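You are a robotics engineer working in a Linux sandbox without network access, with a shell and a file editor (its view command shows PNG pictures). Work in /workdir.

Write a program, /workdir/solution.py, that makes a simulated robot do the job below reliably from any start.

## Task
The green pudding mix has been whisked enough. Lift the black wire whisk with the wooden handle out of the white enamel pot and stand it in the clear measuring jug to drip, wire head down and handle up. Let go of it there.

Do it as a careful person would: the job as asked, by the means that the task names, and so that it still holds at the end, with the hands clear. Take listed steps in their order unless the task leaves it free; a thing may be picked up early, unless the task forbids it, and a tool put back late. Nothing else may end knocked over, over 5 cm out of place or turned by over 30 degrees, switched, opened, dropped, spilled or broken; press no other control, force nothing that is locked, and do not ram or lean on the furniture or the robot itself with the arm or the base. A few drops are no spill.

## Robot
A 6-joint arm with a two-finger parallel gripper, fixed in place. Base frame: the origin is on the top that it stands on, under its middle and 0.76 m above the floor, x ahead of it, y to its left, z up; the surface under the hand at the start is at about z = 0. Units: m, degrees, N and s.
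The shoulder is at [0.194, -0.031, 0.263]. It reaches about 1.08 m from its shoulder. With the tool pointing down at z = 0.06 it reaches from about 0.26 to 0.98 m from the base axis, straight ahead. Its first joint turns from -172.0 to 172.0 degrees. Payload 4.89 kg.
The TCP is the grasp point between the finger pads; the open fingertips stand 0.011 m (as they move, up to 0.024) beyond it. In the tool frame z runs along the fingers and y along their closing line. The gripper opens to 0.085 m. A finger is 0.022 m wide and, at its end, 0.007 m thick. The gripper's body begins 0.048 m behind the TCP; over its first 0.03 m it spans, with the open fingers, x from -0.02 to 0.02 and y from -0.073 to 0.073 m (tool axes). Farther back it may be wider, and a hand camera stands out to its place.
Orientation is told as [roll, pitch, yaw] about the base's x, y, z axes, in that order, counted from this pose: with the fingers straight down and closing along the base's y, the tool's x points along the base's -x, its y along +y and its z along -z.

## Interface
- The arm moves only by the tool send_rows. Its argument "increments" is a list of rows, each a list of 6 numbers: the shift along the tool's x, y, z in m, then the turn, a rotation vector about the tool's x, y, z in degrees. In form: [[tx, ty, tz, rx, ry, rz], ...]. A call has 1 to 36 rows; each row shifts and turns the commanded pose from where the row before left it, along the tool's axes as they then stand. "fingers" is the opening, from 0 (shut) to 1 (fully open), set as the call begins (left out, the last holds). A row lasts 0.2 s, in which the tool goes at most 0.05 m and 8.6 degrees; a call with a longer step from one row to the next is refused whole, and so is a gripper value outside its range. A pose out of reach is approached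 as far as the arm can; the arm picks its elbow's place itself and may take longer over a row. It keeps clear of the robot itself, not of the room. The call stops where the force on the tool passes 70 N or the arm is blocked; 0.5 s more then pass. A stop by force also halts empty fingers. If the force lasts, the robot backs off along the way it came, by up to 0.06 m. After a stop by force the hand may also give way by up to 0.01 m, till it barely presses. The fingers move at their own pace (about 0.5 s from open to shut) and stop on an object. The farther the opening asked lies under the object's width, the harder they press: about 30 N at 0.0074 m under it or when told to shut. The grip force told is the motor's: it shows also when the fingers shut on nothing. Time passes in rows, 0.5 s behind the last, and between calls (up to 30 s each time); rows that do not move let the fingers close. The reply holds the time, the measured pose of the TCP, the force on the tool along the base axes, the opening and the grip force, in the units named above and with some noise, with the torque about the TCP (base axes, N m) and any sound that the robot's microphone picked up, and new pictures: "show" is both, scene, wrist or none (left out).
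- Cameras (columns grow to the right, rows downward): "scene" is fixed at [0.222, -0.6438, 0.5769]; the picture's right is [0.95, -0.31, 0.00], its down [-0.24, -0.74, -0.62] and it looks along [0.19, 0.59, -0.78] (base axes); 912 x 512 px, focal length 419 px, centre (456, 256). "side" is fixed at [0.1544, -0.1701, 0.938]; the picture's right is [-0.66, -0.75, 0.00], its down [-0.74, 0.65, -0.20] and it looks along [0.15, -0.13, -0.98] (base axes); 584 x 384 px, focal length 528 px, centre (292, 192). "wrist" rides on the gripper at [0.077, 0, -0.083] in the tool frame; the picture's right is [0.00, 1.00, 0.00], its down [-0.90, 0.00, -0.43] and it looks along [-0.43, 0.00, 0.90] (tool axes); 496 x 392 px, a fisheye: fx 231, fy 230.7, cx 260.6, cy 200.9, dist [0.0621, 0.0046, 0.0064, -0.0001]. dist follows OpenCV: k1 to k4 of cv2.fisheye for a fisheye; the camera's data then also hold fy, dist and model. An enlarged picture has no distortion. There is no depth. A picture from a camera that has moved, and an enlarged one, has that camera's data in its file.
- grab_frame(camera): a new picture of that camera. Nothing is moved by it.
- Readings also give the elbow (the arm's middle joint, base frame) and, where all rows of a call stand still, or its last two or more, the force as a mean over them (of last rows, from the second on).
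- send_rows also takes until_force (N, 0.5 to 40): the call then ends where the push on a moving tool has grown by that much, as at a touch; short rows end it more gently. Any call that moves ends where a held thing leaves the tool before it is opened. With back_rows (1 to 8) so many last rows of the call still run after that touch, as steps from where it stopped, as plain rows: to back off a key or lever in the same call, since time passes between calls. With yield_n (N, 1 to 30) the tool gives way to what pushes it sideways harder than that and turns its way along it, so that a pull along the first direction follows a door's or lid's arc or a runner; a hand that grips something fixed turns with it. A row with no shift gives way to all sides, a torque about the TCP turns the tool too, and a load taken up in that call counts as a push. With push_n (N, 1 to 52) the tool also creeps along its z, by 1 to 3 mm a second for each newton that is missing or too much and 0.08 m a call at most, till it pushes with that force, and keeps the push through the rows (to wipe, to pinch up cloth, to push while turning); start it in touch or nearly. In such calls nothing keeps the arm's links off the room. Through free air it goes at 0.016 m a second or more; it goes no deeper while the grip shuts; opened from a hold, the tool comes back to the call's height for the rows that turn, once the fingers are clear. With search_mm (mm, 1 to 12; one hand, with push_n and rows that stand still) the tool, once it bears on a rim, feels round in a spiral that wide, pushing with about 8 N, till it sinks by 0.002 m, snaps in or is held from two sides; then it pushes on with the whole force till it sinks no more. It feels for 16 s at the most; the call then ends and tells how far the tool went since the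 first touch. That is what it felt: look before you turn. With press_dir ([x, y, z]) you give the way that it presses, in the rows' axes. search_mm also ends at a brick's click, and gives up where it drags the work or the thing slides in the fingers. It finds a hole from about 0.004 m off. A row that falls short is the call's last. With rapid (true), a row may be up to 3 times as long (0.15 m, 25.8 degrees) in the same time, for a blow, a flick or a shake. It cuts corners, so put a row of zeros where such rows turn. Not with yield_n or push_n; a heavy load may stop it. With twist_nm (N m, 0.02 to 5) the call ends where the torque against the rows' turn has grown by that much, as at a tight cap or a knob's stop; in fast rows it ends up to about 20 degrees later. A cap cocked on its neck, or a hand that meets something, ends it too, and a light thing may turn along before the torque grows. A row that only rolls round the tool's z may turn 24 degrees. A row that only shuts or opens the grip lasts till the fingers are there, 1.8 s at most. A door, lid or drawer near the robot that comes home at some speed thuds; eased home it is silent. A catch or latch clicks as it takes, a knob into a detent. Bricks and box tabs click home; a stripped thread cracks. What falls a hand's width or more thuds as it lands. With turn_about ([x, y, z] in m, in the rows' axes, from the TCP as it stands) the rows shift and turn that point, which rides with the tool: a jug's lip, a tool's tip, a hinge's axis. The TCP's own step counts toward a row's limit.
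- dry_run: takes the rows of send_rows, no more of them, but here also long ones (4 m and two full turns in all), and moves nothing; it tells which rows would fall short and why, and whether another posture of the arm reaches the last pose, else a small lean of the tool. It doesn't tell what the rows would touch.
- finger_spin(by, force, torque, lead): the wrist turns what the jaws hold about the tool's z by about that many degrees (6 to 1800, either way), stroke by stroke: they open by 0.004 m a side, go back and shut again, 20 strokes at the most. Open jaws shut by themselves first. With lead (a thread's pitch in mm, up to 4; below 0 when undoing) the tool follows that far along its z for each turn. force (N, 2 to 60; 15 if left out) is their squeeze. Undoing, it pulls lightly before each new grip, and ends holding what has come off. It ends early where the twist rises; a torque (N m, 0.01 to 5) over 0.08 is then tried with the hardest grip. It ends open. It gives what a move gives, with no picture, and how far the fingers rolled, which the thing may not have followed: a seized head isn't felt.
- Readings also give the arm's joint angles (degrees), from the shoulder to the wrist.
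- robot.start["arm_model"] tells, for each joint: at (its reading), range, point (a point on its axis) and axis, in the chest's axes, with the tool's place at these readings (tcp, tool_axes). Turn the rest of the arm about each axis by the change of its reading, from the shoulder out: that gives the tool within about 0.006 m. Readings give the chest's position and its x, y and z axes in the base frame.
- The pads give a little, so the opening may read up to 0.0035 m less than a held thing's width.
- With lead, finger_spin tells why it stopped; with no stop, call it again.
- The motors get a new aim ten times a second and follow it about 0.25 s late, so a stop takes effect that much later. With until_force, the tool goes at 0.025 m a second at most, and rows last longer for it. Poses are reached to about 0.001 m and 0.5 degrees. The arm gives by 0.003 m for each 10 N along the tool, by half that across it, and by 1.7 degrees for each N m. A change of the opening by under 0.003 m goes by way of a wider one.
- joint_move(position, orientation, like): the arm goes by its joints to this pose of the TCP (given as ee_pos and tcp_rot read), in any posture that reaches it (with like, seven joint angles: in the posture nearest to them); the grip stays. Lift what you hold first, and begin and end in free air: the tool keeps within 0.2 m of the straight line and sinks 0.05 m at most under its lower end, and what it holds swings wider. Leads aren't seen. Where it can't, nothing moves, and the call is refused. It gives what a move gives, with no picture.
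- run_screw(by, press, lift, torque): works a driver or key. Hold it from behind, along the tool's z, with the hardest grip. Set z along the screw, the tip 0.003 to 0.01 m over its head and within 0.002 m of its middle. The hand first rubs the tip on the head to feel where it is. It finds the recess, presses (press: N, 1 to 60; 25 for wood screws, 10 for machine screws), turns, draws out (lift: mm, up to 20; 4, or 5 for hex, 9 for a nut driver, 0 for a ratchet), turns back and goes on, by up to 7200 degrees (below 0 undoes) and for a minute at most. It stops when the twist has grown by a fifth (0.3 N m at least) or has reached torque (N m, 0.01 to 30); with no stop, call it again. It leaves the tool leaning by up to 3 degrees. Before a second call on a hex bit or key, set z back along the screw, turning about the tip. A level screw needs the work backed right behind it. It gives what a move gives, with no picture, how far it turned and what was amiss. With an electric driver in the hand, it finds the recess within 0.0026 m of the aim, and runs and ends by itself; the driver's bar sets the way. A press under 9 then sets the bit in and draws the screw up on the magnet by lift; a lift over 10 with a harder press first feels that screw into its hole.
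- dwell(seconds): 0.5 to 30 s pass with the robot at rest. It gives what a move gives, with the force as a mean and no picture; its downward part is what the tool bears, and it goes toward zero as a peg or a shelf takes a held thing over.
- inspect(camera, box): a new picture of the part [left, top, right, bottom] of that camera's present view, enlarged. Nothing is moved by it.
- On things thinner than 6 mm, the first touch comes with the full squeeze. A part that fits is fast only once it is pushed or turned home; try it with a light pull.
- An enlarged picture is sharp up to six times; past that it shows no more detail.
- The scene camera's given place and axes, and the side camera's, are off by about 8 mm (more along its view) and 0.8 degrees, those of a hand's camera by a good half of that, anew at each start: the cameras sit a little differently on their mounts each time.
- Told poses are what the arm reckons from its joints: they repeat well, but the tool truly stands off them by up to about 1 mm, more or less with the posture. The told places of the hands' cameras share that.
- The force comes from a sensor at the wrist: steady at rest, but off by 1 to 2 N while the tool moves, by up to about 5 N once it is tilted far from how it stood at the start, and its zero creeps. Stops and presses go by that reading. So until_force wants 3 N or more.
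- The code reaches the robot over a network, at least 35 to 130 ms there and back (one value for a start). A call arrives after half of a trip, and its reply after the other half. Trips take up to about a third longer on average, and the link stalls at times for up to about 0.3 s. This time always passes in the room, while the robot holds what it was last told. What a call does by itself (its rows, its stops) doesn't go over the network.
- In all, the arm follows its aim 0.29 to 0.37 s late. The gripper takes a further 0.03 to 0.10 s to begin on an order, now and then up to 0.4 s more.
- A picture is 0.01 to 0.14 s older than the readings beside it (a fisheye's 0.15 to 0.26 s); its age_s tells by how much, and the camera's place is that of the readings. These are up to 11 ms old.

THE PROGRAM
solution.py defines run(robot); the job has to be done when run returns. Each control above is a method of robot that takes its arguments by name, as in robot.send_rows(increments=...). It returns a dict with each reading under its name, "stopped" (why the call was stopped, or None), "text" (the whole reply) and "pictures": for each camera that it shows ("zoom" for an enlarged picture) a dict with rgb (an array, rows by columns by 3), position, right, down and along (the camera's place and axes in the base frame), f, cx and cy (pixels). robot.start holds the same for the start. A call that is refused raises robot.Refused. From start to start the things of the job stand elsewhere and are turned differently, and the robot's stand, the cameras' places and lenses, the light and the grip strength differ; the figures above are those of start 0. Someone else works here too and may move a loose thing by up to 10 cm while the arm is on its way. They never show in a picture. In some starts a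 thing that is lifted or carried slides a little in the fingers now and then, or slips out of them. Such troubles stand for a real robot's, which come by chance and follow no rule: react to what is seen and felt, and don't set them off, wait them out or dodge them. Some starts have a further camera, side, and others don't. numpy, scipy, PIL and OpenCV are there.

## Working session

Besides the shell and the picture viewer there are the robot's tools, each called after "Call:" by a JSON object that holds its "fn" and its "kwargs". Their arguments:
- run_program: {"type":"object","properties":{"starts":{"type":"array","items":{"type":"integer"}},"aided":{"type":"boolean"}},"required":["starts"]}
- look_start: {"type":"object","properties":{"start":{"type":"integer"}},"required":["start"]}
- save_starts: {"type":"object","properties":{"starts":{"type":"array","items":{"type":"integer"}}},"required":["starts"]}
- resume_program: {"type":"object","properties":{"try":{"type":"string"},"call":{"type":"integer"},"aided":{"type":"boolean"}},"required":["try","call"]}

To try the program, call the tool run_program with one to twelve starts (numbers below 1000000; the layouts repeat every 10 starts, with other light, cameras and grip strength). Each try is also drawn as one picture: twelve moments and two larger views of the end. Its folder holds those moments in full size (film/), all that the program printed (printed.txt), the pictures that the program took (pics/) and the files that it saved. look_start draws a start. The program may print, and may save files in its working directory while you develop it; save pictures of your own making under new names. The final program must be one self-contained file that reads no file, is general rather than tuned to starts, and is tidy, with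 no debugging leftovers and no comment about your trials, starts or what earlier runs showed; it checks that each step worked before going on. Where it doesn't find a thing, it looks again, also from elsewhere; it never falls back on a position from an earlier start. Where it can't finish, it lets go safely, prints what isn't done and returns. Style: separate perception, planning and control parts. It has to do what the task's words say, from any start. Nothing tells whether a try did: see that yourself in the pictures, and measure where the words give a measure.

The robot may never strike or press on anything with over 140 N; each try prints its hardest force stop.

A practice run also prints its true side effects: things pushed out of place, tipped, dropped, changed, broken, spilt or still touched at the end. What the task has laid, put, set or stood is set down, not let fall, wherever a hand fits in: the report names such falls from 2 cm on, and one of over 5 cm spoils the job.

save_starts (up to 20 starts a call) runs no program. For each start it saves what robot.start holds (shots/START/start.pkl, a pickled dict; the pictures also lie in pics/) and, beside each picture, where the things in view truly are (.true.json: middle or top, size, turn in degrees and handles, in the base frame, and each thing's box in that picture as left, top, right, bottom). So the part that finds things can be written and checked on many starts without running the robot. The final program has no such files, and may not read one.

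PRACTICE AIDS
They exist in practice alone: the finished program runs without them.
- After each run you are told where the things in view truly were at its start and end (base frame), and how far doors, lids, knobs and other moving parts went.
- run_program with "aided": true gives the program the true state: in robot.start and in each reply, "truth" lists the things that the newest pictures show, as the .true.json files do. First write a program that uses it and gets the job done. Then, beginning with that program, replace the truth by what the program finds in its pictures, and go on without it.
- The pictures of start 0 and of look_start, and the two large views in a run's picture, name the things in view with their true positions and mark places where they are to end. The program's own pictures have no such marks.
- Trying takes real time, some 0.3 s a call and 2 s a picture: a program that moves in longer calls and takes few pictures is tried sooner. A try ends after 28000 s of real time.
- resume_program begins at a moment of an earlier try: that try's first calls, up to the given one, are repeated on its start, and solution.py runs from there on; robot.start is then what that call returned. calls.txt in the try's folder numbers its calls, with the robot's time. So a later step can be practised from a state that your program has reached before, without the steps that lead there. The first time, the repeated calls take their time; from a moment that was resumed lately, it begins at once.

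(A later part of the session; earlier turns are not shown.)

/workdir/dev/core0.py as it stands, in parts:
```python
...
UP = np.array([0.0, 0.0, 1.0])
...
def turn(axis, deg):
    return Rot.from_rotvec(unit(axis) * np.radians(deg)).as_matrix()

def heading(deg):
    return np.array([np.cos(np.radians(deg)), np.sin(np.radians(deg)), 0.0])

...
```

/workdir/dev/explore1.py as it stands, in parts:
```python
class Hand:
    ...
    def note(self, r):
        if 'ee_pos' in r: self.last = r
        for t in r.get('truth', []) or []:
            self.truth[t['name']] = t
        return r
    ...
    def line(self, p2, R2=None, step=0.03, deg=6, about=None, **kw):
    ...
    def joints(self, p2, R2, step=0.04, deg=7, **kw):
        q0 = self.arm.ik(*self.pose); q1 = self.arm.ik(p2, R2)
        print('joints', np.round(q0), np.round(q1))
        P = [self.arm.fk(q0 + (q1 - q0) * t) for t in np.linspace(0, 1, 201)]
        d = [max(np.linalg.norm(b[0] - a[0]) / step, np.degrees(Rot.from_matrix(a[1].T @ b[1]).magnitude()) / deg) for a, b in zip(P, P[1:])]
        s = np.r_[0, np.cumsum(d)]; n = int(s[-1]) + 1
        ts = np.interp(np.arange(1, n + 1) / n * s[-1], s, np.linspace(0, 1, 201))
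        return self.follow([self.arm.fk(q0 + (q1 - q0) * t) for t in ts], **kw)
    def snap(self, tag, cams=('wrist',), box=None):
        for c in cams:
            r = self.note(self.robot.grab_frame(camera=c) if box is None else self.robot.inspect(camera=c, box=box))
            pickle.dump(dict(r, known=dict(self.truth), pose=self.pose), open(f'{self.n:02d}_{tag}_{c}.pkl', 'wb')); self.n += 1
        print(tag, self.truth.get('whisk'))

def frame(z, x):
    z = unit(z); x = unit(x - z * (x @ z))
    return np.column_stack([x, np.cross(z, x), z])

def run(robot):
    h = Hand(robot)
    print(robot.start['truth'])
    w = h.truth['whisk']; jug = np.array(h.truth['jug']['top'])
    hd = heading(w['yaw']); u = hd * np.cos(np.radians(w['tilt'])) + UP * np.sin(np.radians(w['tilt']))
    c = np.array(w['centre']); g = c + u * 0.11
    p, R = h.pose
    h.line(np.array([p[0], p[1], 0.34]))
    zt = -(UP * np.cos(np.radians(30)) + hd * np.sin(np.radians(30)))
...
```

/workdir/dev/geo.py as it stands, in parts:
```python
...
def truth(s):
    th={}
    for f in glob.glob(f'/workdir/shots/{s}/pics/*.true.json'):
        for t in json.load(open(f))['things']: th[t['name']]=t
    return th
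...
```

Call:
{"fn": "run_program", "kwargs": {"starts": [6], "aided": true}}

```text
start 6: the program ran to its end; ended at 47 s after 44 calls; force stops 0; side effects: none; picture: runs/002_start6/film.png
truly, at the start (base frame, m): whisk middle [0.672, 0.211, 0.083], turned -157.0 degrees; jug top [0.43, 0.007, 0.004], turned 145.0 degrees; measuring jug middle [0.418, 0.015, 0.073], turned 145.0 degrees; red pudding cup middle [0.625, -0.184, 0.023], turned -101.0 degrees; orange pudding cup middle [0.694, -0.12, 0.023], turned -118.0 degrees; lid middle [0.29, -0.353, 0.194], turned -160.0 degrees; dial middle [0.435, -0.322, 0.048], turned to 0.0 degrees (shut 0.0, open 355.0); lid middle [0.583, -0.364, 0.201], turned -135.0 degrees; yellow pudding cup middle [0.758, -0.051, 0.023], turned -135.0 degrees; kitchen timer middle [0.435, -0.322, 0.017], turned -135.0 degrees; enamel pot middle [0.727, 0.26, 0.046], turned -135.0 degrees; coconut milk bottle middle [0.29, -0.353, 0.099], turned -160.0 degrees; long life milk carton middle [0.583, -0.364, 0.102], turned -135.0 degrees
truly, at the end (base frame, m): whisk middle [0.397, -0.013, 0.139], turned -152.0 degrees; jug top [0.431, 0.007, 0.004], turned 145.0 degrees; measuring jug middle [0.419, 0.016, 0.073], turned 145.0 degrees; lid middle [0.29, -0.353, 0.194], turned -160.0 degrees; lid middle [0.583, -0.364, 0.201], turned -135.0 degrees
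truly, parts that move: dial turns from 0 (shut) to 355 (open) degrees: 0 at the start, 0 to 0 on the way, 0 at the end; agar box flap turns from 0 (shut) to 150 (open) degrees: -0 at the start, -0 to -0 on the way, -0 at the end; agar box flap turns from 0 (shut) to 150 (open) degrees: -0 at the start, -0 to -0 on the way, -0 at the end; agar box flap turns from 0 (shut) to 150 (open) degrees: 110 at the start, 110 to 110 on the way, 110 at the end
: [[1.0, 0.0, 0.0], [0.0, 1.0, 0.0], [0.0, 0.0, 1.0]]
stopped in row 9: the force on the tool changed by as much as was asked; the commanded pose now lies on the row's line, as far along as the tool got
touch {'name': 'whisk', 'centre': [0.432, 0.008, 0.156], 'size': [0.306, 0.063, 0.061], 'yaw': 18.0, 'tilt': 92, 'foot_top_z': [0.002, 0.31]}
time: 35.0
ee_pos: [0.4295, 0.0069, 0.2707]
tcp_rot: [-0.1, -34.9, -156.8]
wrist_force: [0.4, 1.0, 0.3]
mean force: [0.35, 1.03, 0.49]
moment: [-0.15, 0.12, 0.07]
finger_gap: 0.0244
finger_force: 21.5
joint angles: [-8.5, 5.6, 0.0, 109.5, 84.3, 107.4, 153.1]
elbow: [0.1021, 0.001, 0.6859]
chest position: [0.0001, 0.0001, 0.2632]
chest axes: [[1.0, 0.0, 0.0], [0.0, 1.0, 0.0], [0.0, 0.0, 1.0]]
move [0.4295 0.0069 0.2737] [0.4294, 0.0069, 0.2734] 0.1 None [0.1, 0.5, -0.9] [-0.08, 0.04, 0.02] 0.0244 [-8.5, 5.3, 0.0, 109.2, 83.9, 107.4, 153.1]
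move [ 0.364  -0.0205  0.262 ] [0.3641, -0.0208, 0.2625] 0.42 None [0.8, 0.9, -0.5] [-0.12, 0.12, 0.03] 0.0239 [-20.0, -15.3, 0.0, 128.9, 101.0, 101.8, 138.4]
lean {'name': 'whisk', 'centre': [0.401, -0.005, 0.152], 'size': [0.306, 0.063, 0.061], 'yaw': -158.0, 'tilt': 76, 'foot_top_z': [-0.004, 0.308]}
time: 40.2
ee_pos: [0.3639, -0.0208, 0.2623]
tcp_rot: [0.3, -17.3, -157.1]
wrist_force: [0.7, 0.5, -0.7]
mean force: [0.79, 0.52, -0.68]
moment: [-0.09, 0.13, 0.0]
finger_gap: 0.0239
finger_force: 21.7
joint angles: [-19.9, -15.3, 0.0, 129.0, 101.1, 101.9, 138.4]
elbow: [-0.043, 0.0449, 0.6731]
chest position: [0.0001, 0.0001, 0.2632]
chest axes: [[1.0, 0.0, 0.0], [0.0, 1.0, 0.0], [0.0, 0.0, 1.0]]
time: 42.0
ee_pos: [0.3639, -0.0208, 0.2622]
tcp_rot: [0.3, -17.3, -157.1]
wrist_force: [0.8, 0.4, -0.2]
mean force: [0.79, 0.38, -0.07]
moment: [-0.06, 0.14, 0.0]
finger_gap: 0.0387
finger_force: 0.2
joint angles: [-19.9, -15.3, 0.0, 129.0, 101.1, 101.9, 138.4]
elbow: [-0.043, 0.0449, 0.6731]
joints allow a turn about the tool's z of: [30.0, -310.0]
chest position: [0.0001, 0.0001, 0.2632]
chest axes: [[1.0, 0.0, 0.0], [0.0, 1.0, 0.0], [0.0, 0.0, 1.0]]
open {'name': 'whisk', 'centre': [0.397, -0.013, 0.139], 'size': [0.306, 0.063, 0.061], 'yaw': -152.0, 'tilt': 66, 'foot_top_z': [-0.015, 0.294]}
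move [ 0.3965 -0.0063  0.3768] [0.397, -0.0068, 0.377] 0.0 None [0.3, 0.5, -0.4] [-0.08, 0.06, 0.01] 0.0853 [-16.2, -14.5, 0.0, 110.8, 82.9, 101.0, 142.1]
end {'name': 'whisk', 'centre': [0.397, -0.013, 0.139], 'size': [0.306, 0.063, 0.061], 'yaw': -152.0, 'tilt': 66, 'foot_top_z': [-0.015, 0.294]}
```

```bash
cd /workdir; ls runs/002_start6 runs/002_start6/pics | head -80; grep -E "^(move|joints|held|lifted|upright|overjug|injug|mean|finger_)" runs/002_start6/printed.txt | cut -c1-200 | head -40
```

```text
runs/002_start6:
00_jug_wrist.pkl
01_jugzoom_wrist.pkl
02_above_wrist.pkl
03_pre_wrist.pkl
04_prezoom_wrist.pkl
05_at_wrist.pkl
06_held_wrist.pkl
07_held_scene.pkl
08_lifted_wrist.pkl
09_lifted_scene.pkl
10_upright_wrist.pkl
11_upright_scene.pkl
12_overjug_wrist.pkl
13_overjug_scene.pkl
14_injug_wrist.pkl
15_injug_scene.pkl
16_touch_wrist.pkl
17_touch_scene.pkl
18_lean_wrist.pkl
19_lean_scene.pkl
20_open_wrist.pkl
21_open_scene.pkl
22_end_wrist.pkl
23_end_scene.pkl
calls.txt
film
film.png
pics
printed.txt
solution.py

runs/002_start6/pics:
000_scene.json
000_scene.png
000_side.json
000_side.png
000_wrist.json
000_wrist.png
004_wrist.json
004_wrist.png
005_zoom.json
005_zoom.png
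007_wrist.json
007_wrist.png
009_wrist.json
009_wrist.png
010_zoom.json
010_zoom.png
013_wrist.json
013_wrist.png
015_wrist.json
015_wrist.png
016_scene.json
016_scene.png
018_wrist.json
018_wrist.png
019_scene.json
019_scene.png
022_wrist.json
022_wrist.png
023_scene.json
023_scene.png
027_wrist.json
027_wrist.png
028_scene.json
028_scene.png
030_wrist.json
030_wrist.png
031_scene.json
031_scene.png
033_wrist.json
033_wrist.png
034_scene.json
034_scene.png
039_wrist.json
039_wrist.png
040_scene.json
040_scene.png
043_wrist.json
move [0.4368 0.0172 0.34  ] [0.4362, 0.0175, 0.3402] 0.0 None [0.5, 0.3, 0.0] [-0.03, 0.06, 0.0] 0.0853 [-18.2, -17.9, 0.0, 120.5, 102.6, 90.0, -18.1]
joints [-18. -18. 120. 103.  90. -18.] [-20. -18. 123. 105.  90. 137.]
move [0.43  0.007 0.324] [0.4305, 0.0069, 0.3245] 0.22 None [0.8, 0.2, 0.3] [-0.04, 0.12, 0.03] 0.0853 [-20.3, -18.3, 0.0, 123.1, 104.7, 89.8, 136.7]
joints [-20. -18. 123. 105.  90. 137.] [  4.   8. 101. 110.  90. 161.]
move [0.5802 0.172  0.3095] [0.5802, 0.1728, 0.3082] 0.32 None [0.0, 0.5, -0.2] [-0.07, 0.0, 0.02] 0.0853 [4.3, 8.6, 0.0, 101.1, 109.5, 90.1, 161.2]
move [0.5342 0.1525 0.2161] [0.5341, 0.1518, 0.2161] 0.35 None [-0.1, 0.2, 0.0] [0.0, -0.03, 0.0] 0.0853 [-4.7, 2.9, 0.0, 139.0, 169.3, 76.6, 155.6]
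move [0.5802 0.172  0.1295] [0.5794, 0.1718, 0.1295] 0.1 None [0.3, -0.4, 1.1] [0.03, 0.09, 0.04] 0.0853 [-1.3, 23.0, 0.0, 134.4, 185.2, 78.2, 158.6]
mean force: [-0.16, -0.67, 0.81]
finger_gap: 0.0244
finger_force: 22.0
joints allow a turn about the tool's z of: [10.0, -330.0]
held {'name': 'whisk', 'centre': [0.672, 0.211, 0.083], 'size': [0.306, 0.063, 0.061], 'yaw': -157.0, 'tilt': 25, 'foot_top_z': [-0.01, 0.175]}
move [0.5802 0.172  0.2495] [0.5805, 0.171, 0.2503] 0.14 None [0.2, -0.3, -0.1] [0.01, 0.11, 0.02] 0.0244 [-1.4, 4.9, 0.0, 129.2, 161.7, 78.2, 158.5]
lifted {'name': 'whisk', 'centre': [0.672, 0.21, 0.203], 'size': [0.306, 0.063, 0.061], 'yaw': -157.0, 'tilt': 25, 'foot_top_z': [0.11, 0.296]}
mean force: [0.15, 0.13, -0.41]
finger_gap: 0.0244
finger_force: 21.7
move [0.7444 0.2417 0.44  ] [0.7214, 0.2315, 0.4139] 8.9 None [0.6, 0.1, -1.6] [-0.06, 0.15, 0.0] 0.0244 [10.2, 58.2, 0.0, 3.2, 35.8, 95.4, 168.2]
upright {'name': 'whisk', 'centre': [0.737, 0.239, 0.303], 'size': [0.306, 0.063, 0.061], 'yaw': -154.0, 'tilt': 82, 'foot_top_z': [0.147, 0.459]}
mean force: [0.86, 0.24, -1.19]
finger_gap: 0.0244
finger_force: 22.0
joints [ 10.  59.   2.  35.  95. 168.] [ -8.   1.  89.  59. 107. 153.]
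move [0.43  0.007 0.44 ] [0.4294, 0.008, 0.4405] 0.34 None [1.0, 0.5, -0.7] [-0.09, 0.13, -0.01] 0.0244 [-8.3, 0.7, 0.0, 89.0, 58.9, 107.4, 153.8]
overjug {'name': 'whisk', 'centre': [0.432, 0.009, 0.325], 'size': [0.306, 0.063, 0.061], 'yaw': 29.0, 'tilt': 92, 'foot_top_z': [0.172, 0.479]}
move [0.43  0.007 0.29 ] [0.4299, 0.007, 0.2902] 0.26 None [0.3, 0.3, -0.2] [-0.03, 0.01, 0.02] 0.0244 [-8.5, 4.5, 0.0, 107.5, 81.3, 107.4, 153.1]
injug {'name': 'whisk', 'centre': [0.432, 0.009, 0.175], 'size': [0.306, 0.063, 0.061], 'yaw': 19.0, 'tilt': 92, 'foot_top_z': [0.021, 0.329]}
move [0.43  0.007 0.25 ] [0.4295, 0.0069, 0.2707] 0.19 stopped in row 9: the force on the tool changed by as much as was asked; the commanded pose now lies on the row's line, as far along as the tool 
finger_gap: 0.0244
finger_force: 21.6
joints allow a turn about the tool's z of: [20.0, -320.0]
mean force: [0.35, 1.03, 0.49]
finger_gap: 0.0244
finger_force: 21.5
move [0.4295 0.0069 0.2737] [0.4294, 0.0069, 0.2734] 0.1 None [0.1, 0.5, -0.9] [-0.08, 0.04, 0.02] 0.0244 [-8.5, 5.3, 0.0, 109.2, 83.9, 107.4, 153.1]
move [ 0.364  -0.0205  0.262 ] [0.3641, -0.0208, 0.2625] 0.42 None [0.8, 0.9, -0.5] [-0.12, 0.12, 0.03] 0.0239 [-20.0, -15.3, 0.0, 128.9, 101.0, 101.8, 138.4]
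mean force: [0.79, 0.52, -0.68]
finger_gap: 0.0239
finger_force: 21.7
mean force: [0.79, 0.38, -0.07]
```

View /workdir/runs/002_start6/film.png

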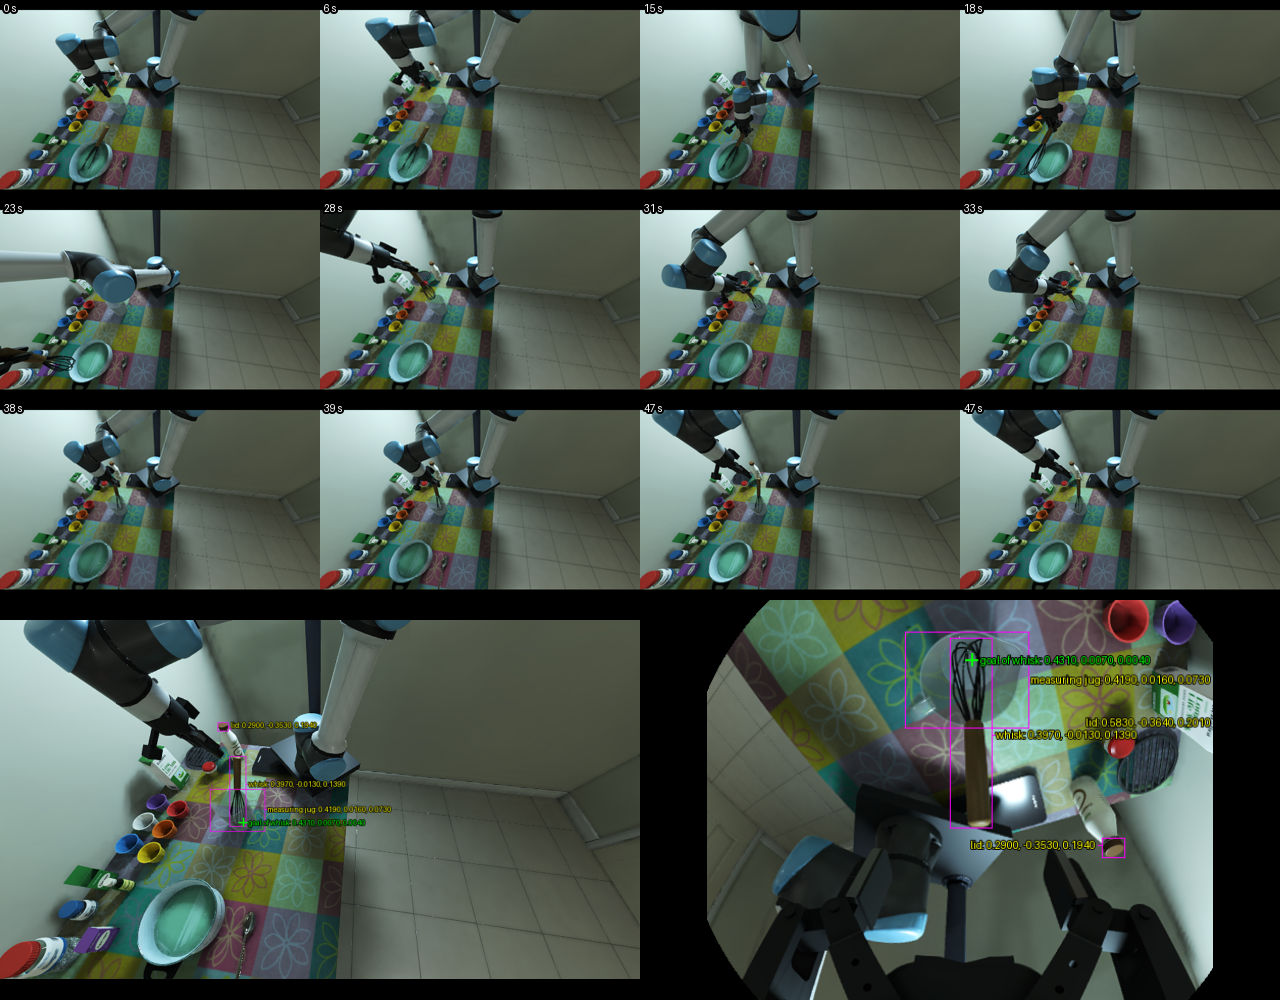

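```bash
cd /workdir; cat > dev/sheet.py <<'E'
import sys,glob,cv2,numpy as np
out=sys.argv[1];cols=int(sys.argv[2]);fs=sys.argv[3:]
ims=[]
for f in fs:
    i=cv2.imread(f);s=min(496/i.shape[1],392/i.shape[0]);i=cv2.resize(i,None,fx=s,fy=s,interpolation=cv2.INTER_AREA)
    c=np.zeros((392,496,3),np.uint8);c[:i.shape[0],:i.shape[1]]=i[:392,:496]
    cv2.putText(c,f.split('/')[-1][:-4],(4,14),0,.5,(0,255,255),1);ims.append(c)
while len(ims)%cols: ims.append(ims[0]*0)
cv2.imwrite(out,np.vstack([np.hstack(ims[i:i+cols]) for i in range(0,len(ims),cols)]))
E
python3 dev/sheet.py m.png 4 $(ls runs/002_start6/pics/*wrist.png | tail -12); cat runs/002_start6/pics/010_zoom.json; python3 -c "
import cv2;print(cv2.imread('runs/002_start6/pics/010_zoom.png').shape)"; cat runs/002_start6/calls.txt | cut -c1-150 | head -12
```

```text
{"position": [0.5571, 0.1616, 0.3266], "right": [0.3895, -0.921, 0.0029], "down": [-0.9176, -0.3885, -0.0838], "along": [0.0783, 0.03, -0.9965], "f": 293.0, "cx": 270.5, "cy": 298.2, "age_s": 0.228}(496, 496, 3)
1 1.1 s send_rows
2 6.5 s send_rows
3 6.6 s grab_frame
4 6.7 s inspect
5 8.6 s send_rows
6 8.7 s grab_frame
7 10.7 s send_rows
8 10.8 s grab_frame
9 10.9 s inspect
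10 13.0 s send_rows
11 13.1 s grab_frame
12 15.2 s send_rows
```

View /workdir/m.png

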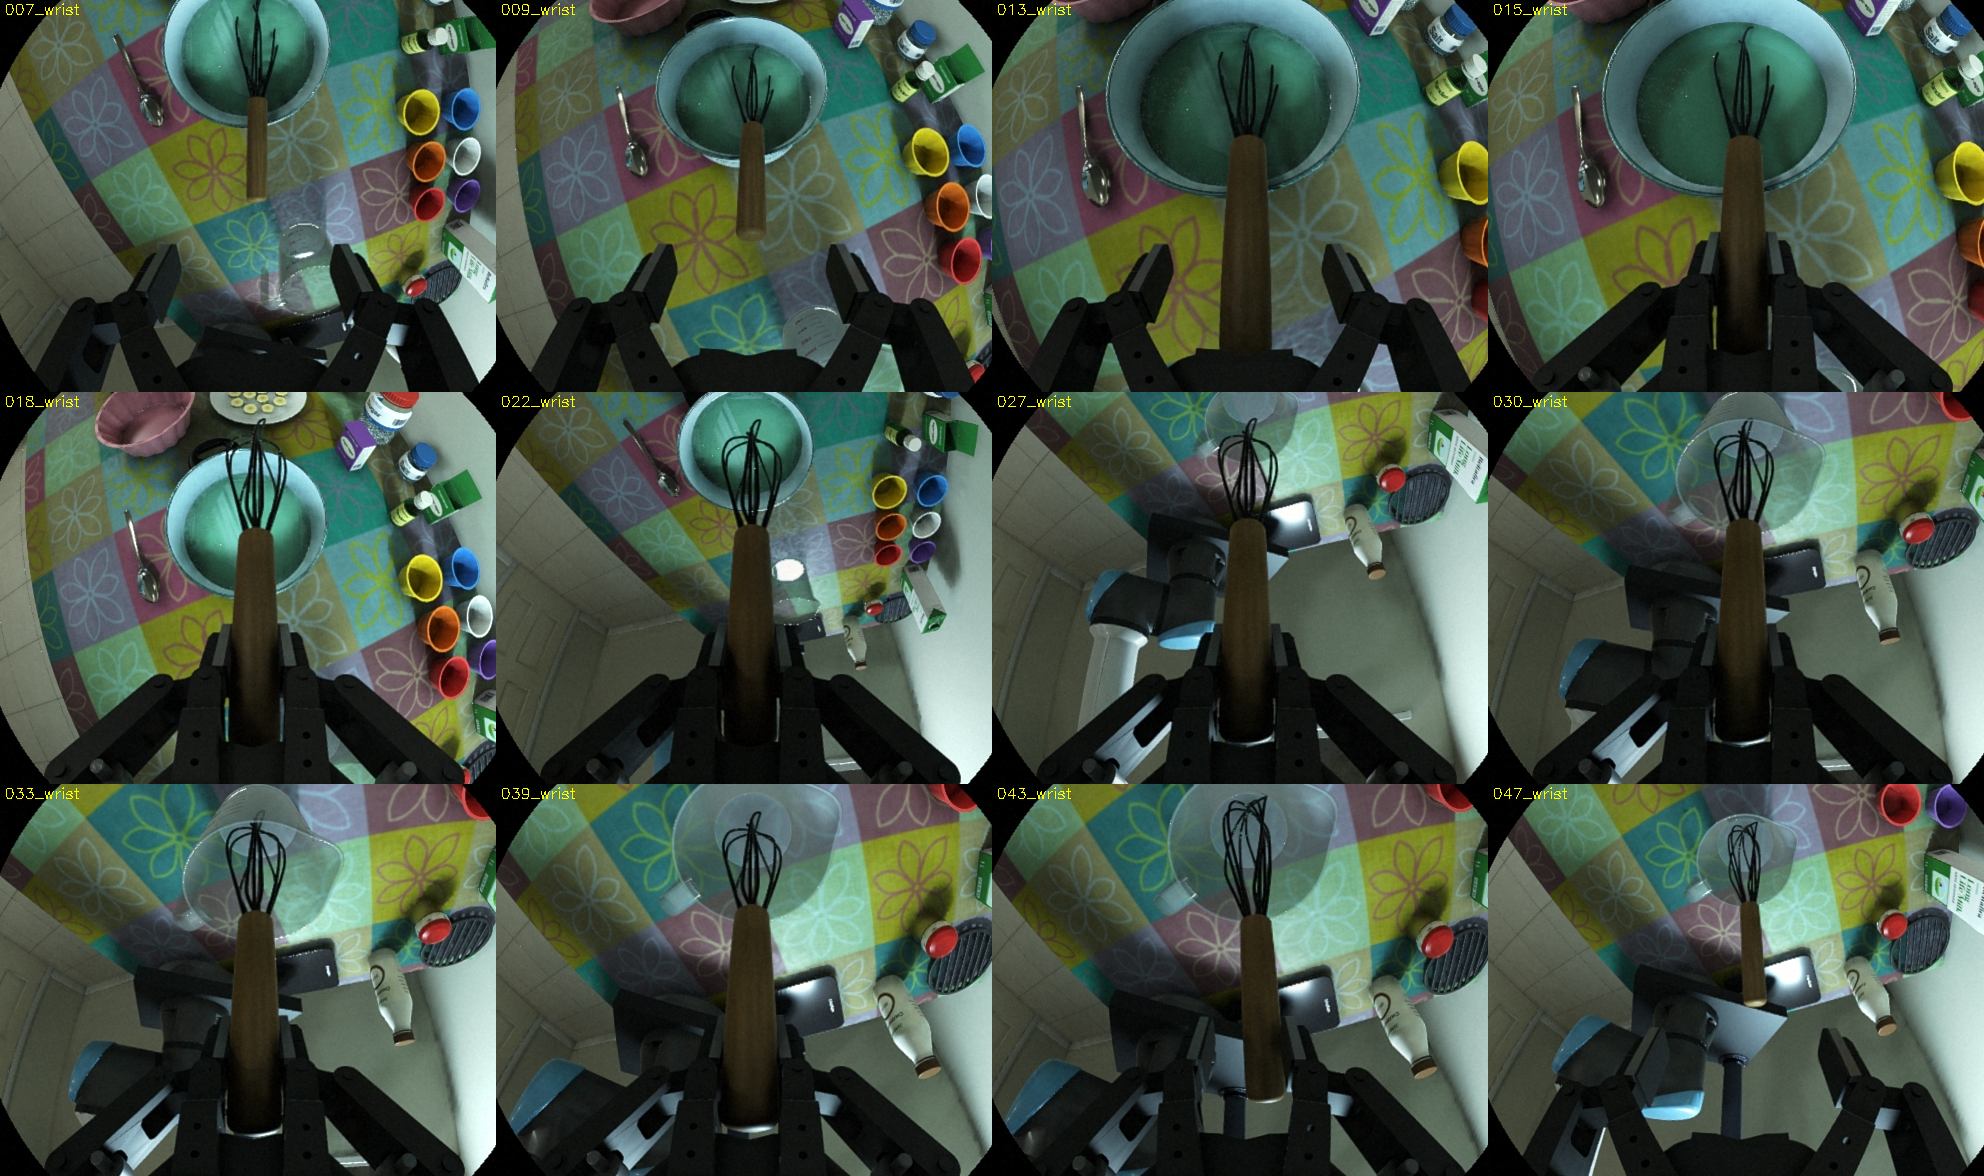

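View /workdir/runs/002_start6/pics/005_zoom.png

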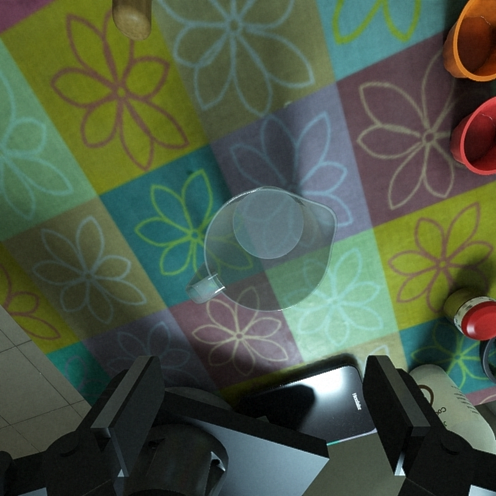

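View /workdir/runs/002_start6/pics/010_zoom.png

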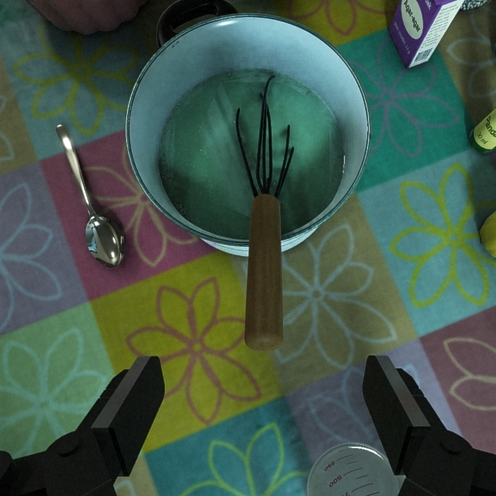

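```bash
cd /workdir; python3 - <<'E'
s=open('dev/explore1.py').read()
s=s[:s.index('def run(robot)')]
s+='''
def boxof(h,cam,pt,half):
    p=h.robot.start['pictures'][cam]; d=pt-np.array(p['position'])
    z=d@p['along']; u=p['cx']+p['f']*(d@p['right'])/z; v=p['cy']+p['f']*(d@p['down'])/z; k=p['f']*half/z
    H,W=p['rgb'].shape[:2]
    return [int(max(u-k,0)),int(max(v-k,0)),int(min(u+k,W)),int(min(v+k,H))]
def run(robot):
    h = Hand(robot)
    w = h.truth['whisk']; jug = np.array(h.truth['jug']['top']); jy=h.truth['jug']['yaw']
    hd = heading(w['yaw']); u = hd * np.cos(np.radians(w['tilt'])) + UP * np.sin(np.radians(w['tilt']))
    c = np.array(w['centre']); g = c + u * 0.115
    h.snap('jugz',('scene',),box=boxof(h,'scene',jug+UP*.07,.11))
    p, R = h.pose
    h.line(np.array([p[0], p[1], 0.34]))
    zt = -(UP * np.cos(np.radians(35)) + hd * np.sin(np.radians(35)))
    Rg = frame(zt, -u)
    Rd = frame(-UP, -hd)
    h.joints(g + UP * 0.18, Rd)
    h.line(g - zt * 0.1, Rg)
    h.line(g, Rg, step=0.015)
    r = h.note(robot.send_rows(increments=[[0] * 6] * 4, fingers=0))
    h.line(g + UP * 0.2, step=0.015)
    h.snap('whiskz',('scene',),box=boxof(h,'scene',c+UP*.2,.18))
    h.line(g + UP * 0.3, Rd)
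    ut = Rg.T @ u
    for k,dy in enumerate(LEANS):
        hd=heading(jy+dy)
        Rd = frame(-UP, -hd)
        Rv = turn(np.cross(hd, UP), 30) @ Rd
        if k==0: h.joints(np.array([jug[0], jug[1], 0.45]), Rv, step=0.03)
        h.line(np.array([jug[0], jug[1], 0.29]), Rv, step=0.02); h.snap('injug')
        r = h.line(np.array([jug[0], jug[1], 0.25]), Rv, step=0.002, until_force=3); h.snap('touch')
        p, R = h.pose
        h.line(p + UP * 0.002)
        a = -ut * 0.245
        for lean in (8,12,15,18,21):
            p, R = h.pose
            Rl = turn(np.cross(UP, hd), lean) @ Rv
            h.line(p + R @ a - Rl @ a, Rl, step=0.01, deg=2, about=a); h.snap(f'lean{lean}'); print(h.truth['measuring jug'])
        r = h.note(robot.send_rows(increments=[[0] * 6] * 4, fingers=0.45))
        r = h.note(robot.send_rows(increments=[[0] * 6] * 4, fingers=1))
        p, R = h.pose
        h.line(p - R[:, 2] * 0.12, step=0.015); h.snap('end'); print(h.truth['measuring jug'])
        robot.dwell(seconds=5); h.snap('end'); print(h.truth['measuring jug'])
        h.snap('jugz',('scene',),box=boxof(h,'scene',jug+UP*.14,.18))
LEANS=[0]
'''
open('dev/explore2.py','w').write(s)
E
cat dev/core0.py dev/explore2.py > solution.py
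```

```text
(no output)
```

Call:
{"fn": "run_program", "kwargs": {"starts": [3], "aided": true}}

```text
start 3: the program ran to its end; ended at 44 s after 32 calls; force stops 0; side effects: none; picture: runs/003_start3/film.png
truly, at the start (base frame, m): whisk middle [0.448, 0.013, 0.083], turned -67.0 degrees; jug top [0.577, -0.215, 0.004], turned -131.0 degrees; lid middle [0.484, 0.364, 0.087], turned -33.0 degrees; enamel pot middle [0.399, 0.068, 0.046], turned -45.0 degrees; pandan essence bottle middle [0.484, 0.364, 0.045], turned -33.0 degrees; agar box flap middle [0.357, 0.442, 0.075], turned to -0.0 degrees (shut 0.0, open 150.0); yellow pudding cup middle [0.546, 0.263, 0.023], turned -45.0 degrees; box of agar powder middle [0.359, 0.444, 0.038], turned -45.0 degrees; agar box flap middle [0.563, 0.436, 0.092], turned to 110.0 degrees (shut 0.0, open 150.0); lid middle [0.484, 0.484, 0.064], turned -45.0 degrees; orange pudding cup middle [0.615, 0.199, 0.023], turned -28.0 degrees; empty agar box middle [0.548, 0.421, 0.038], turned -45.0 degrees; lid middle [0.392, 0.548, 0.119], turned -45.0 degrees; blue pudding cup middle [0.634, 0.322, 0.023], turned 6.0 degrees; salt jar middle [0.484, 0.484, 0.034], turned -45.0 degrees; sugar jar middle [0.392, 0.548, 0.062], turned -45.0 degrees
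truly, at the end (base frame, m): whisk middle [0.556, -0.245, 0.141], turned -128.0 degrees; jug top [0.577, -0.212, 0.004], turned -129.0 degrees; measuring jug middle [0.568, -0.224, 0.073], turned -129.0 degrees; lid middle [0.849, -0.205, 0.194], turned -70.0 degrees; kitchen scale middle [0.689, -0.35, 0.009], turned -45.0 degrees; kitchen scale tare button middle [0.668, -0.45, 0.019], slid to -0.0 (shut 0.0, open 0.002); coconut milk bottle middle [0.849, -0.205, 0.099], turned -70.0 degrees
truly, parts that move: agar box flap turns from 0 (shut) to 150 (open) degrees: -0 at the start, -0 to -0 on the way, -0 at the end; agar box flap turns from 0 (shut) to 150 (open) degrees: 110 at the start, 110 to 110 on the way, 110 at the end; dial turns from 0 (shut) to 355 (open) degrees: 0 at the start, 0 to 0 on the way, 0 at the end; kitchen scale tare button slides from 0 (shut) to 2 (open) mm: -0 at the start, -0 to -0 on the way, -0 at the end
45], 'yaw': -131.0, 'tilt': 0, 'foot_top_z': [0.0, 0.145], 'handles': [[0.515, -0.287, 0.08]]}
move [ 0.5353 -0.2629  0.2663] [0.5351, -0.2633, 0.2667] 0.48 None [-0.5, 0.8, 2.3] [0.08, 0.06, 0.01] 0.0245 [-36.7, 12.5, 0.0, 104.1, 115.6, 104.7, 94.1]
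lean15 {'name': 'whisk', 'centre': [0.552, -0.244, 0.153], 'size': [0.306, 0.063, 0.061], 'yaw': -131.0, 'tilt': 77, 'foot_top_z': [-0.003, 0.309]}
{'name': 'measuring jug', 'centre': [0.566, -0.226, 0.073], 'size': [0.173, 0.12, 0.145], 'yaw': -130.0, 'tilt': 1, 'foot_top_z': [-0.001, 0.147], 'handles': [[0.514, -0.288, 0.079]]}
move [ 0.5275 -0.2719  0.2633] [0.528, -0.2721, 0.2658] 0.18 None [-1.2, 0.4, 7.6] [0.11, 0.16, 0.02] 0.0245 [-39.0, 11.8, 0.0, 104.8, 116.0, 102.1, 92.2]
lean18 {'name': 'whisk', 'centre': [0.548, -0.249, 0.153], 'size': [0.306, 0.063, 0.061], 'yaw': -131.0, 'tilt': 74, 'foot_top_z': [-0.003, 0.309]}
{'name': 'measuring jug', 'centre': [0.564, -0.228, 0.074], 'size': [0.173, 0.12, 0.145], 'yaw': -130.0, 'tilt': 3, 'foot_top_z': [-0.003, 0.151], 'handles': [[0.512, -0.29, 0.077]]}
move [ 0.5196 -0.2814  0.2614] [0.519, -0.2821, 0.2637] 0.22 None [-1.9, -0.5, 13.3] [0.07, 0.24, 0.0] 0.0245 [-41.9, 10.8, 0.0, 106.2, 117.3, 98.9, 89.1]
lean21 {'name': 'whisk', 'centre': [0.543, -0.254, 0.153], 'size': [0.306, 0.063, 0.061], 'yaw': -131.0, 'tilt': 71, 'foot_top_z': [-0.002, 0.308]}
{'name': 'measuring jug', 'centre': [0.562, -0.231, 0.075], 'size': [0.173, 0.12, 0.145], 'yaw': -130.0, 'tilt': 6, 'foot_top_z': [-0.006, 0.157], 'handles': [[0.51, -0.293, 0.075]]}
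move [ 0.531  -0.2679  0.3823] [0.5306, -0.267, 0.3762] 0.1 None [0.1, -0.1, 0.3] [0.02, 0.03, -0.02] 0.0853 [-39.9, 6.3, 0.0, 94.0, 100.3, 98.9, 91.1]
end {'name': 'whisk', 'centre': [0.556, -0.245, 0.141], 'size': [0.306, 0.063, 0.061], 'yaw': -128.0, 'tilt': 62, 'foot_top_z': [-0.01, 0.292]}
{'name': 'measuring jug', 'centre': [0.568, -0.224, 0.073], 'size': [0.173, 0.12, 0.145], 'yaw': -129.0, 'tilt': 0, 'foot_top_z': [0.0, 0.145], 'handles': [[0.517, -0.286, 0.08]]}
end {'name': 'whisk', 'centre': [0.556, -0.245, 0.141], 'size': [0.306, 0.063, 0.061], 'yaw': -128.0, 'tilt': 62, 'foot_top_z': [-0.01, 0.292]}
{'name': 'measuring jug', 'centre': [0.568, -0.224, 0.073], 'size': [0.173, 0.12, 0.145], 'yaw': -129.0, 'tilt': 0, 'foot_top_z': [0.0, 0.145], 'handles': [[0.517, -0.286, 0.08]]}
jugz {'name': 'whisk', 'centre': [0.556, -0.245, 0.141], 'size': [0.306, 0.063, 0.061], 'yaw': -128.0, 'tilt': 62, 'foot_top_z': [-0.01, 0.292]}
```

```bash
cd /workdir; cut -c1-210 runs/003_start3/printed.txt | grep -vE "^(time|ee_pos|tcp_rot|wrist_force|moment|finger|joint |elbow|chest)" | head -32; python3 - <<'E'
import cv2,glob,numpy as np
ims=[cv2.imread(f) for f in sorted(glob.glob('runs/003_start3/pics/*zoom.png'))]
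print([i.shape for i in ims])
ims=[cv2.resize(i,(int(i.shape[1]*640/i.shape[0]),640),interpolation=cv2.INTER_AREA) for i in ims]
cv2.imwrite('m.png',np.hstack(ims))
E
```

```text
jugz {'name': 'whisk', 'centre': [0.448, 0.013, 0.083], 'size': [0.306, 0.063, 0.061], 'yaw': -67.0, 'tilt': 25, 'foot_top_z': [-0.01, 0.175]}
move [0.3854 0.2269 0.34  ] [0.3852, 0.2269, 0.3398] 0.1 None [-0.5, 0.1, -0.3] [-0.01, -0.07, -0.01] 0.0853 [15.2, -14.7, 0.0, 118.4, 103.7, 90.0, 15.1]
joints [ 15. -15. 118. 104.  90.  15.] [-29.  -7. 117. 110.  90.  38.]
move [ 0.4887 -0.0829  0.3116] [0.4886, -0.0832, 0.3116] 0.14 None [-0.1, 0.5, 0.3] [-0.05, 0.0, 0.0] 0.0853 [-28.8, -7.3, 0.0, 116.8, 109.5, 90.1, 38.3]
move [ 0.5111 -0.1357  0.2135] [0.5112, -0.135, 0.2135] 0.16 None [-0.2, 0.0, 0.0] [0.05, -0.03, 0.0] 0.0853 [-41.1, 18.3, 0.0, 102.7, 88.7, 75.5, 21.5]
move [ 0.4887 -0.0829  0.1316] [0.4896, -0.0828, 0.1322] 0.16 None [-0.3, 0.0, 0.3] [0.06, -0.06, 0.0] 0.0853 [-38.2, 20.6, 0.0, 114.7, 103.7, 74.0, 24.0]
move [ 0.4887 -0.0829  0.3316] [0.4892, -0.0832, 0.3314] 0.1 None [0.0, 0.5, -0.8] [-0.04, -0.03, 0.0] 0.0245 [-38.3, 6.3, 0.0, 99.0, 73.8, 74.1, 24.1]
whiskz {'name': 'whisk', 'centre': [0.448, 0.013, 0.282], 'size': [0.306, 0.063, 0.061], 'yaw': -67.0, 'tilt': 25, 'foot_top_z': [0.189, 0.374]}
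move [ 0.4887 -0.0829  0.4316] [0.4896, -0.0826, 0.4328] 0.4 None [0.4, 0.0, -0.7] [-0.03, 0.04, -0.01] 0.0245 [-28.6, -10.0, 0.0, 100.9, 90.7, 90.3, 38.5]
joints [-29. -10. 101.  91.  90.  38.] [-24.  14.  76.  81. 119. 109.]
move [ 0.577 -0.215  0.45 ] [0.5767, -0.2155, 0.449] 0.32 None [-0.8, 0.8, -0.3] [-0.08, -0.12, 0.09] 0.0245 [-24.6, 14.0, 0.0, 76.0, 80.8, 118.3, 108.7]
move [ 0.577 -0.215  0.29 ] [0.5766, -0.2155, 0.2901] 0.17 None [-0.3, 0.5, -0.1] [-0.02, -0.08, 0.05] 0.0245 [-24.5, 18.3, 0.0, 94.3, 103.4, 118.7, 109.0]
injug {'name': 'whisk', 'centre': [0.574, -0.22, 0.173], 'size': [0.306, 0.063, 0.061], 'yaw': 53.0, 'tilt': 92, 'foot_top_z': [0.019, 0.327]}
move [ 0.577 -0.215  0.25 ] [0.5771, -0.2147, 0.2726] 0.1 stopped in row 12: the force on the tool changed by as much as was asked; the commanded pose now lies on the row's line, as far along as the tool got [-
joints allow a turn about the tool's z of: [60.0, -280.0]
stopped in row 12: the force on the tool changed by as much as was asked; the commanded pose now lies on the row's line, as far along as the tool got
touch {'name': 'whisk', 'centre': [0.574, -0.218, 0.156], 'size': [0.306, 0.063, 0.061], 'yaw': 52.0, 'tilt': 92, 'foot_top_z': [0.002, 0.31]}
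move [ 0.5771 -0.2147  0.2746] [0.5772, -0.2147, 0.2746] 0.1 None [0.2, 0.9, 0.0] [-0.09, -0.02, 0.04] 0.0245 [-24.4, 19.1, 0.0, 95.6, 105.5, 118.6, 109.1]
move [ 0.5551 -0.2407  0.2722] [0.5554, -0.2411, 0.2723] 0.15 None [0.4, 1.2, -0.1] [-0.13, 0.04, 0.01] 0.0245 [-30.6, 15.2, 0.0, 100.3, 111.5, 111.6, 101.3]
lean8 {'name': 'whisk', 'centre': [0.563, -0.233, 0.156], 'size': [0.306, 0.063, 0.061], 'yaw': -132.0, 'tilt': 84, 'foot_top_z': [0.0, 0.311]}
{'name': 'measuring jug', 'centre': [0.567, -0.226, 0.073], 'size': [0.173, 0.12, 0.145], 'yaw': -131.0, 'tilt': 0, 'foot_top_z': [0.0, 0.145], 'handles': [[0.515, -0.287, 0.08]]}
move [ 0.545  -0.2538  0.2694] [0.5454, -0.253, 0.2696] 0.5 None [0.2, 0.7, 0.1] [-0.05, 0.01, 0.01] 0.0245 [-33.7, 14.0, 0.0, 101.9, 113.2, 108.2, 97.8]
lean12 {'name': 'whisk', 'centre': [0.557, -0.238, 0.154], 'size': [0.306, 0.063, 0.061], 'yaw': -130.0, 'tilt': 80, 'foot_top_z': [-0.002, 0.31]}
{'name': 'measuring jug', 'centre': [0.567, -0.226, 0.073], 'size': [0.173, 0.12, 0.145], 'yaw': -131.0, 'tilt': 0, 'foot_top_z': [0.0, 0.145], 'handles': [[0.515, -0.287, 0.08]]}
move [ 0.5353 -0.2629  0.2663] [0.5351, -0.2633, 0.2667] 0.48 None [-0.5, 0.8, 2.3] [0.08, 0.06, 0.01] 0.0245 [-36.7, 12.5, 0.0, 104.1, 115.6, 104.7, 94.1]
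lean15 {'name': 'whisk', 'centre': [0.552, -0.244, 0.153], 'size': [0.306, 0.063, 0.061], 'yaw': -131.0, 'tilt': 77, 'foot_top_z': [-0.003, 0.309]}
{'name': 'measuring jug', 'centre': [0.566, -0.226, 0.073], 'size': [0.173, 0.12, 0.145], 'yaw': -130.0, 'tilt': 1, 'foot_top_z': [-0.001, 0.147], 'handles': [[0.514, -0.288, 0.079]]}
move [ 0.5275 -0.2719  0.2633] [0.528, -0.2721, 0.2658] 0.18 None [-1.2, 0.4, 7.6] [0.11, 0.16, 0.02] 0.0245 [-39.0, 11.8, 0.0, 104.8, 116.0, 102.1, 92.2]
lean18 {'name': 'whisk', 'centre': [0.548, -0.249, 0.153], 'size': [0.306, 0.063, 0.061], 'yaw': -131.0, 'tilt': 74, 'foot_top_z': [-0.003, 0.309]}
{'name': 'measuring jug', 'centre': [0.564, -0.228, 0.074], 'size': [0.173, 0.12, 0.145], 'yaw': -130.0, 'tilt': 3, 'foot_top_z': [-0.003, 0.151], 'handles': [[0.512, -0.29, 0.077]]}
move [ 0.5196 -0.2814  0.2614] [0.519, -0.2821, 0.2637] 0.22 None [-1.9, -0.5, 13.3] [0.07, 0.24, 0.0] 0.0245 [-41.9, 10.8, 0.0, 106.2, 117.3, 98.9, 89.1]
lean21 {'name': 'whisk', 'centre': [0.543, -0.254, 0.153], 'size': [0.306, 0.063, 0.061], 'yaw': -131.0, 'tilt': 71, 'foot_top_z': [-0.002, 0.308]}
[(512, 912, 3), (512, 912, 3), (512, 912, 3)]
```

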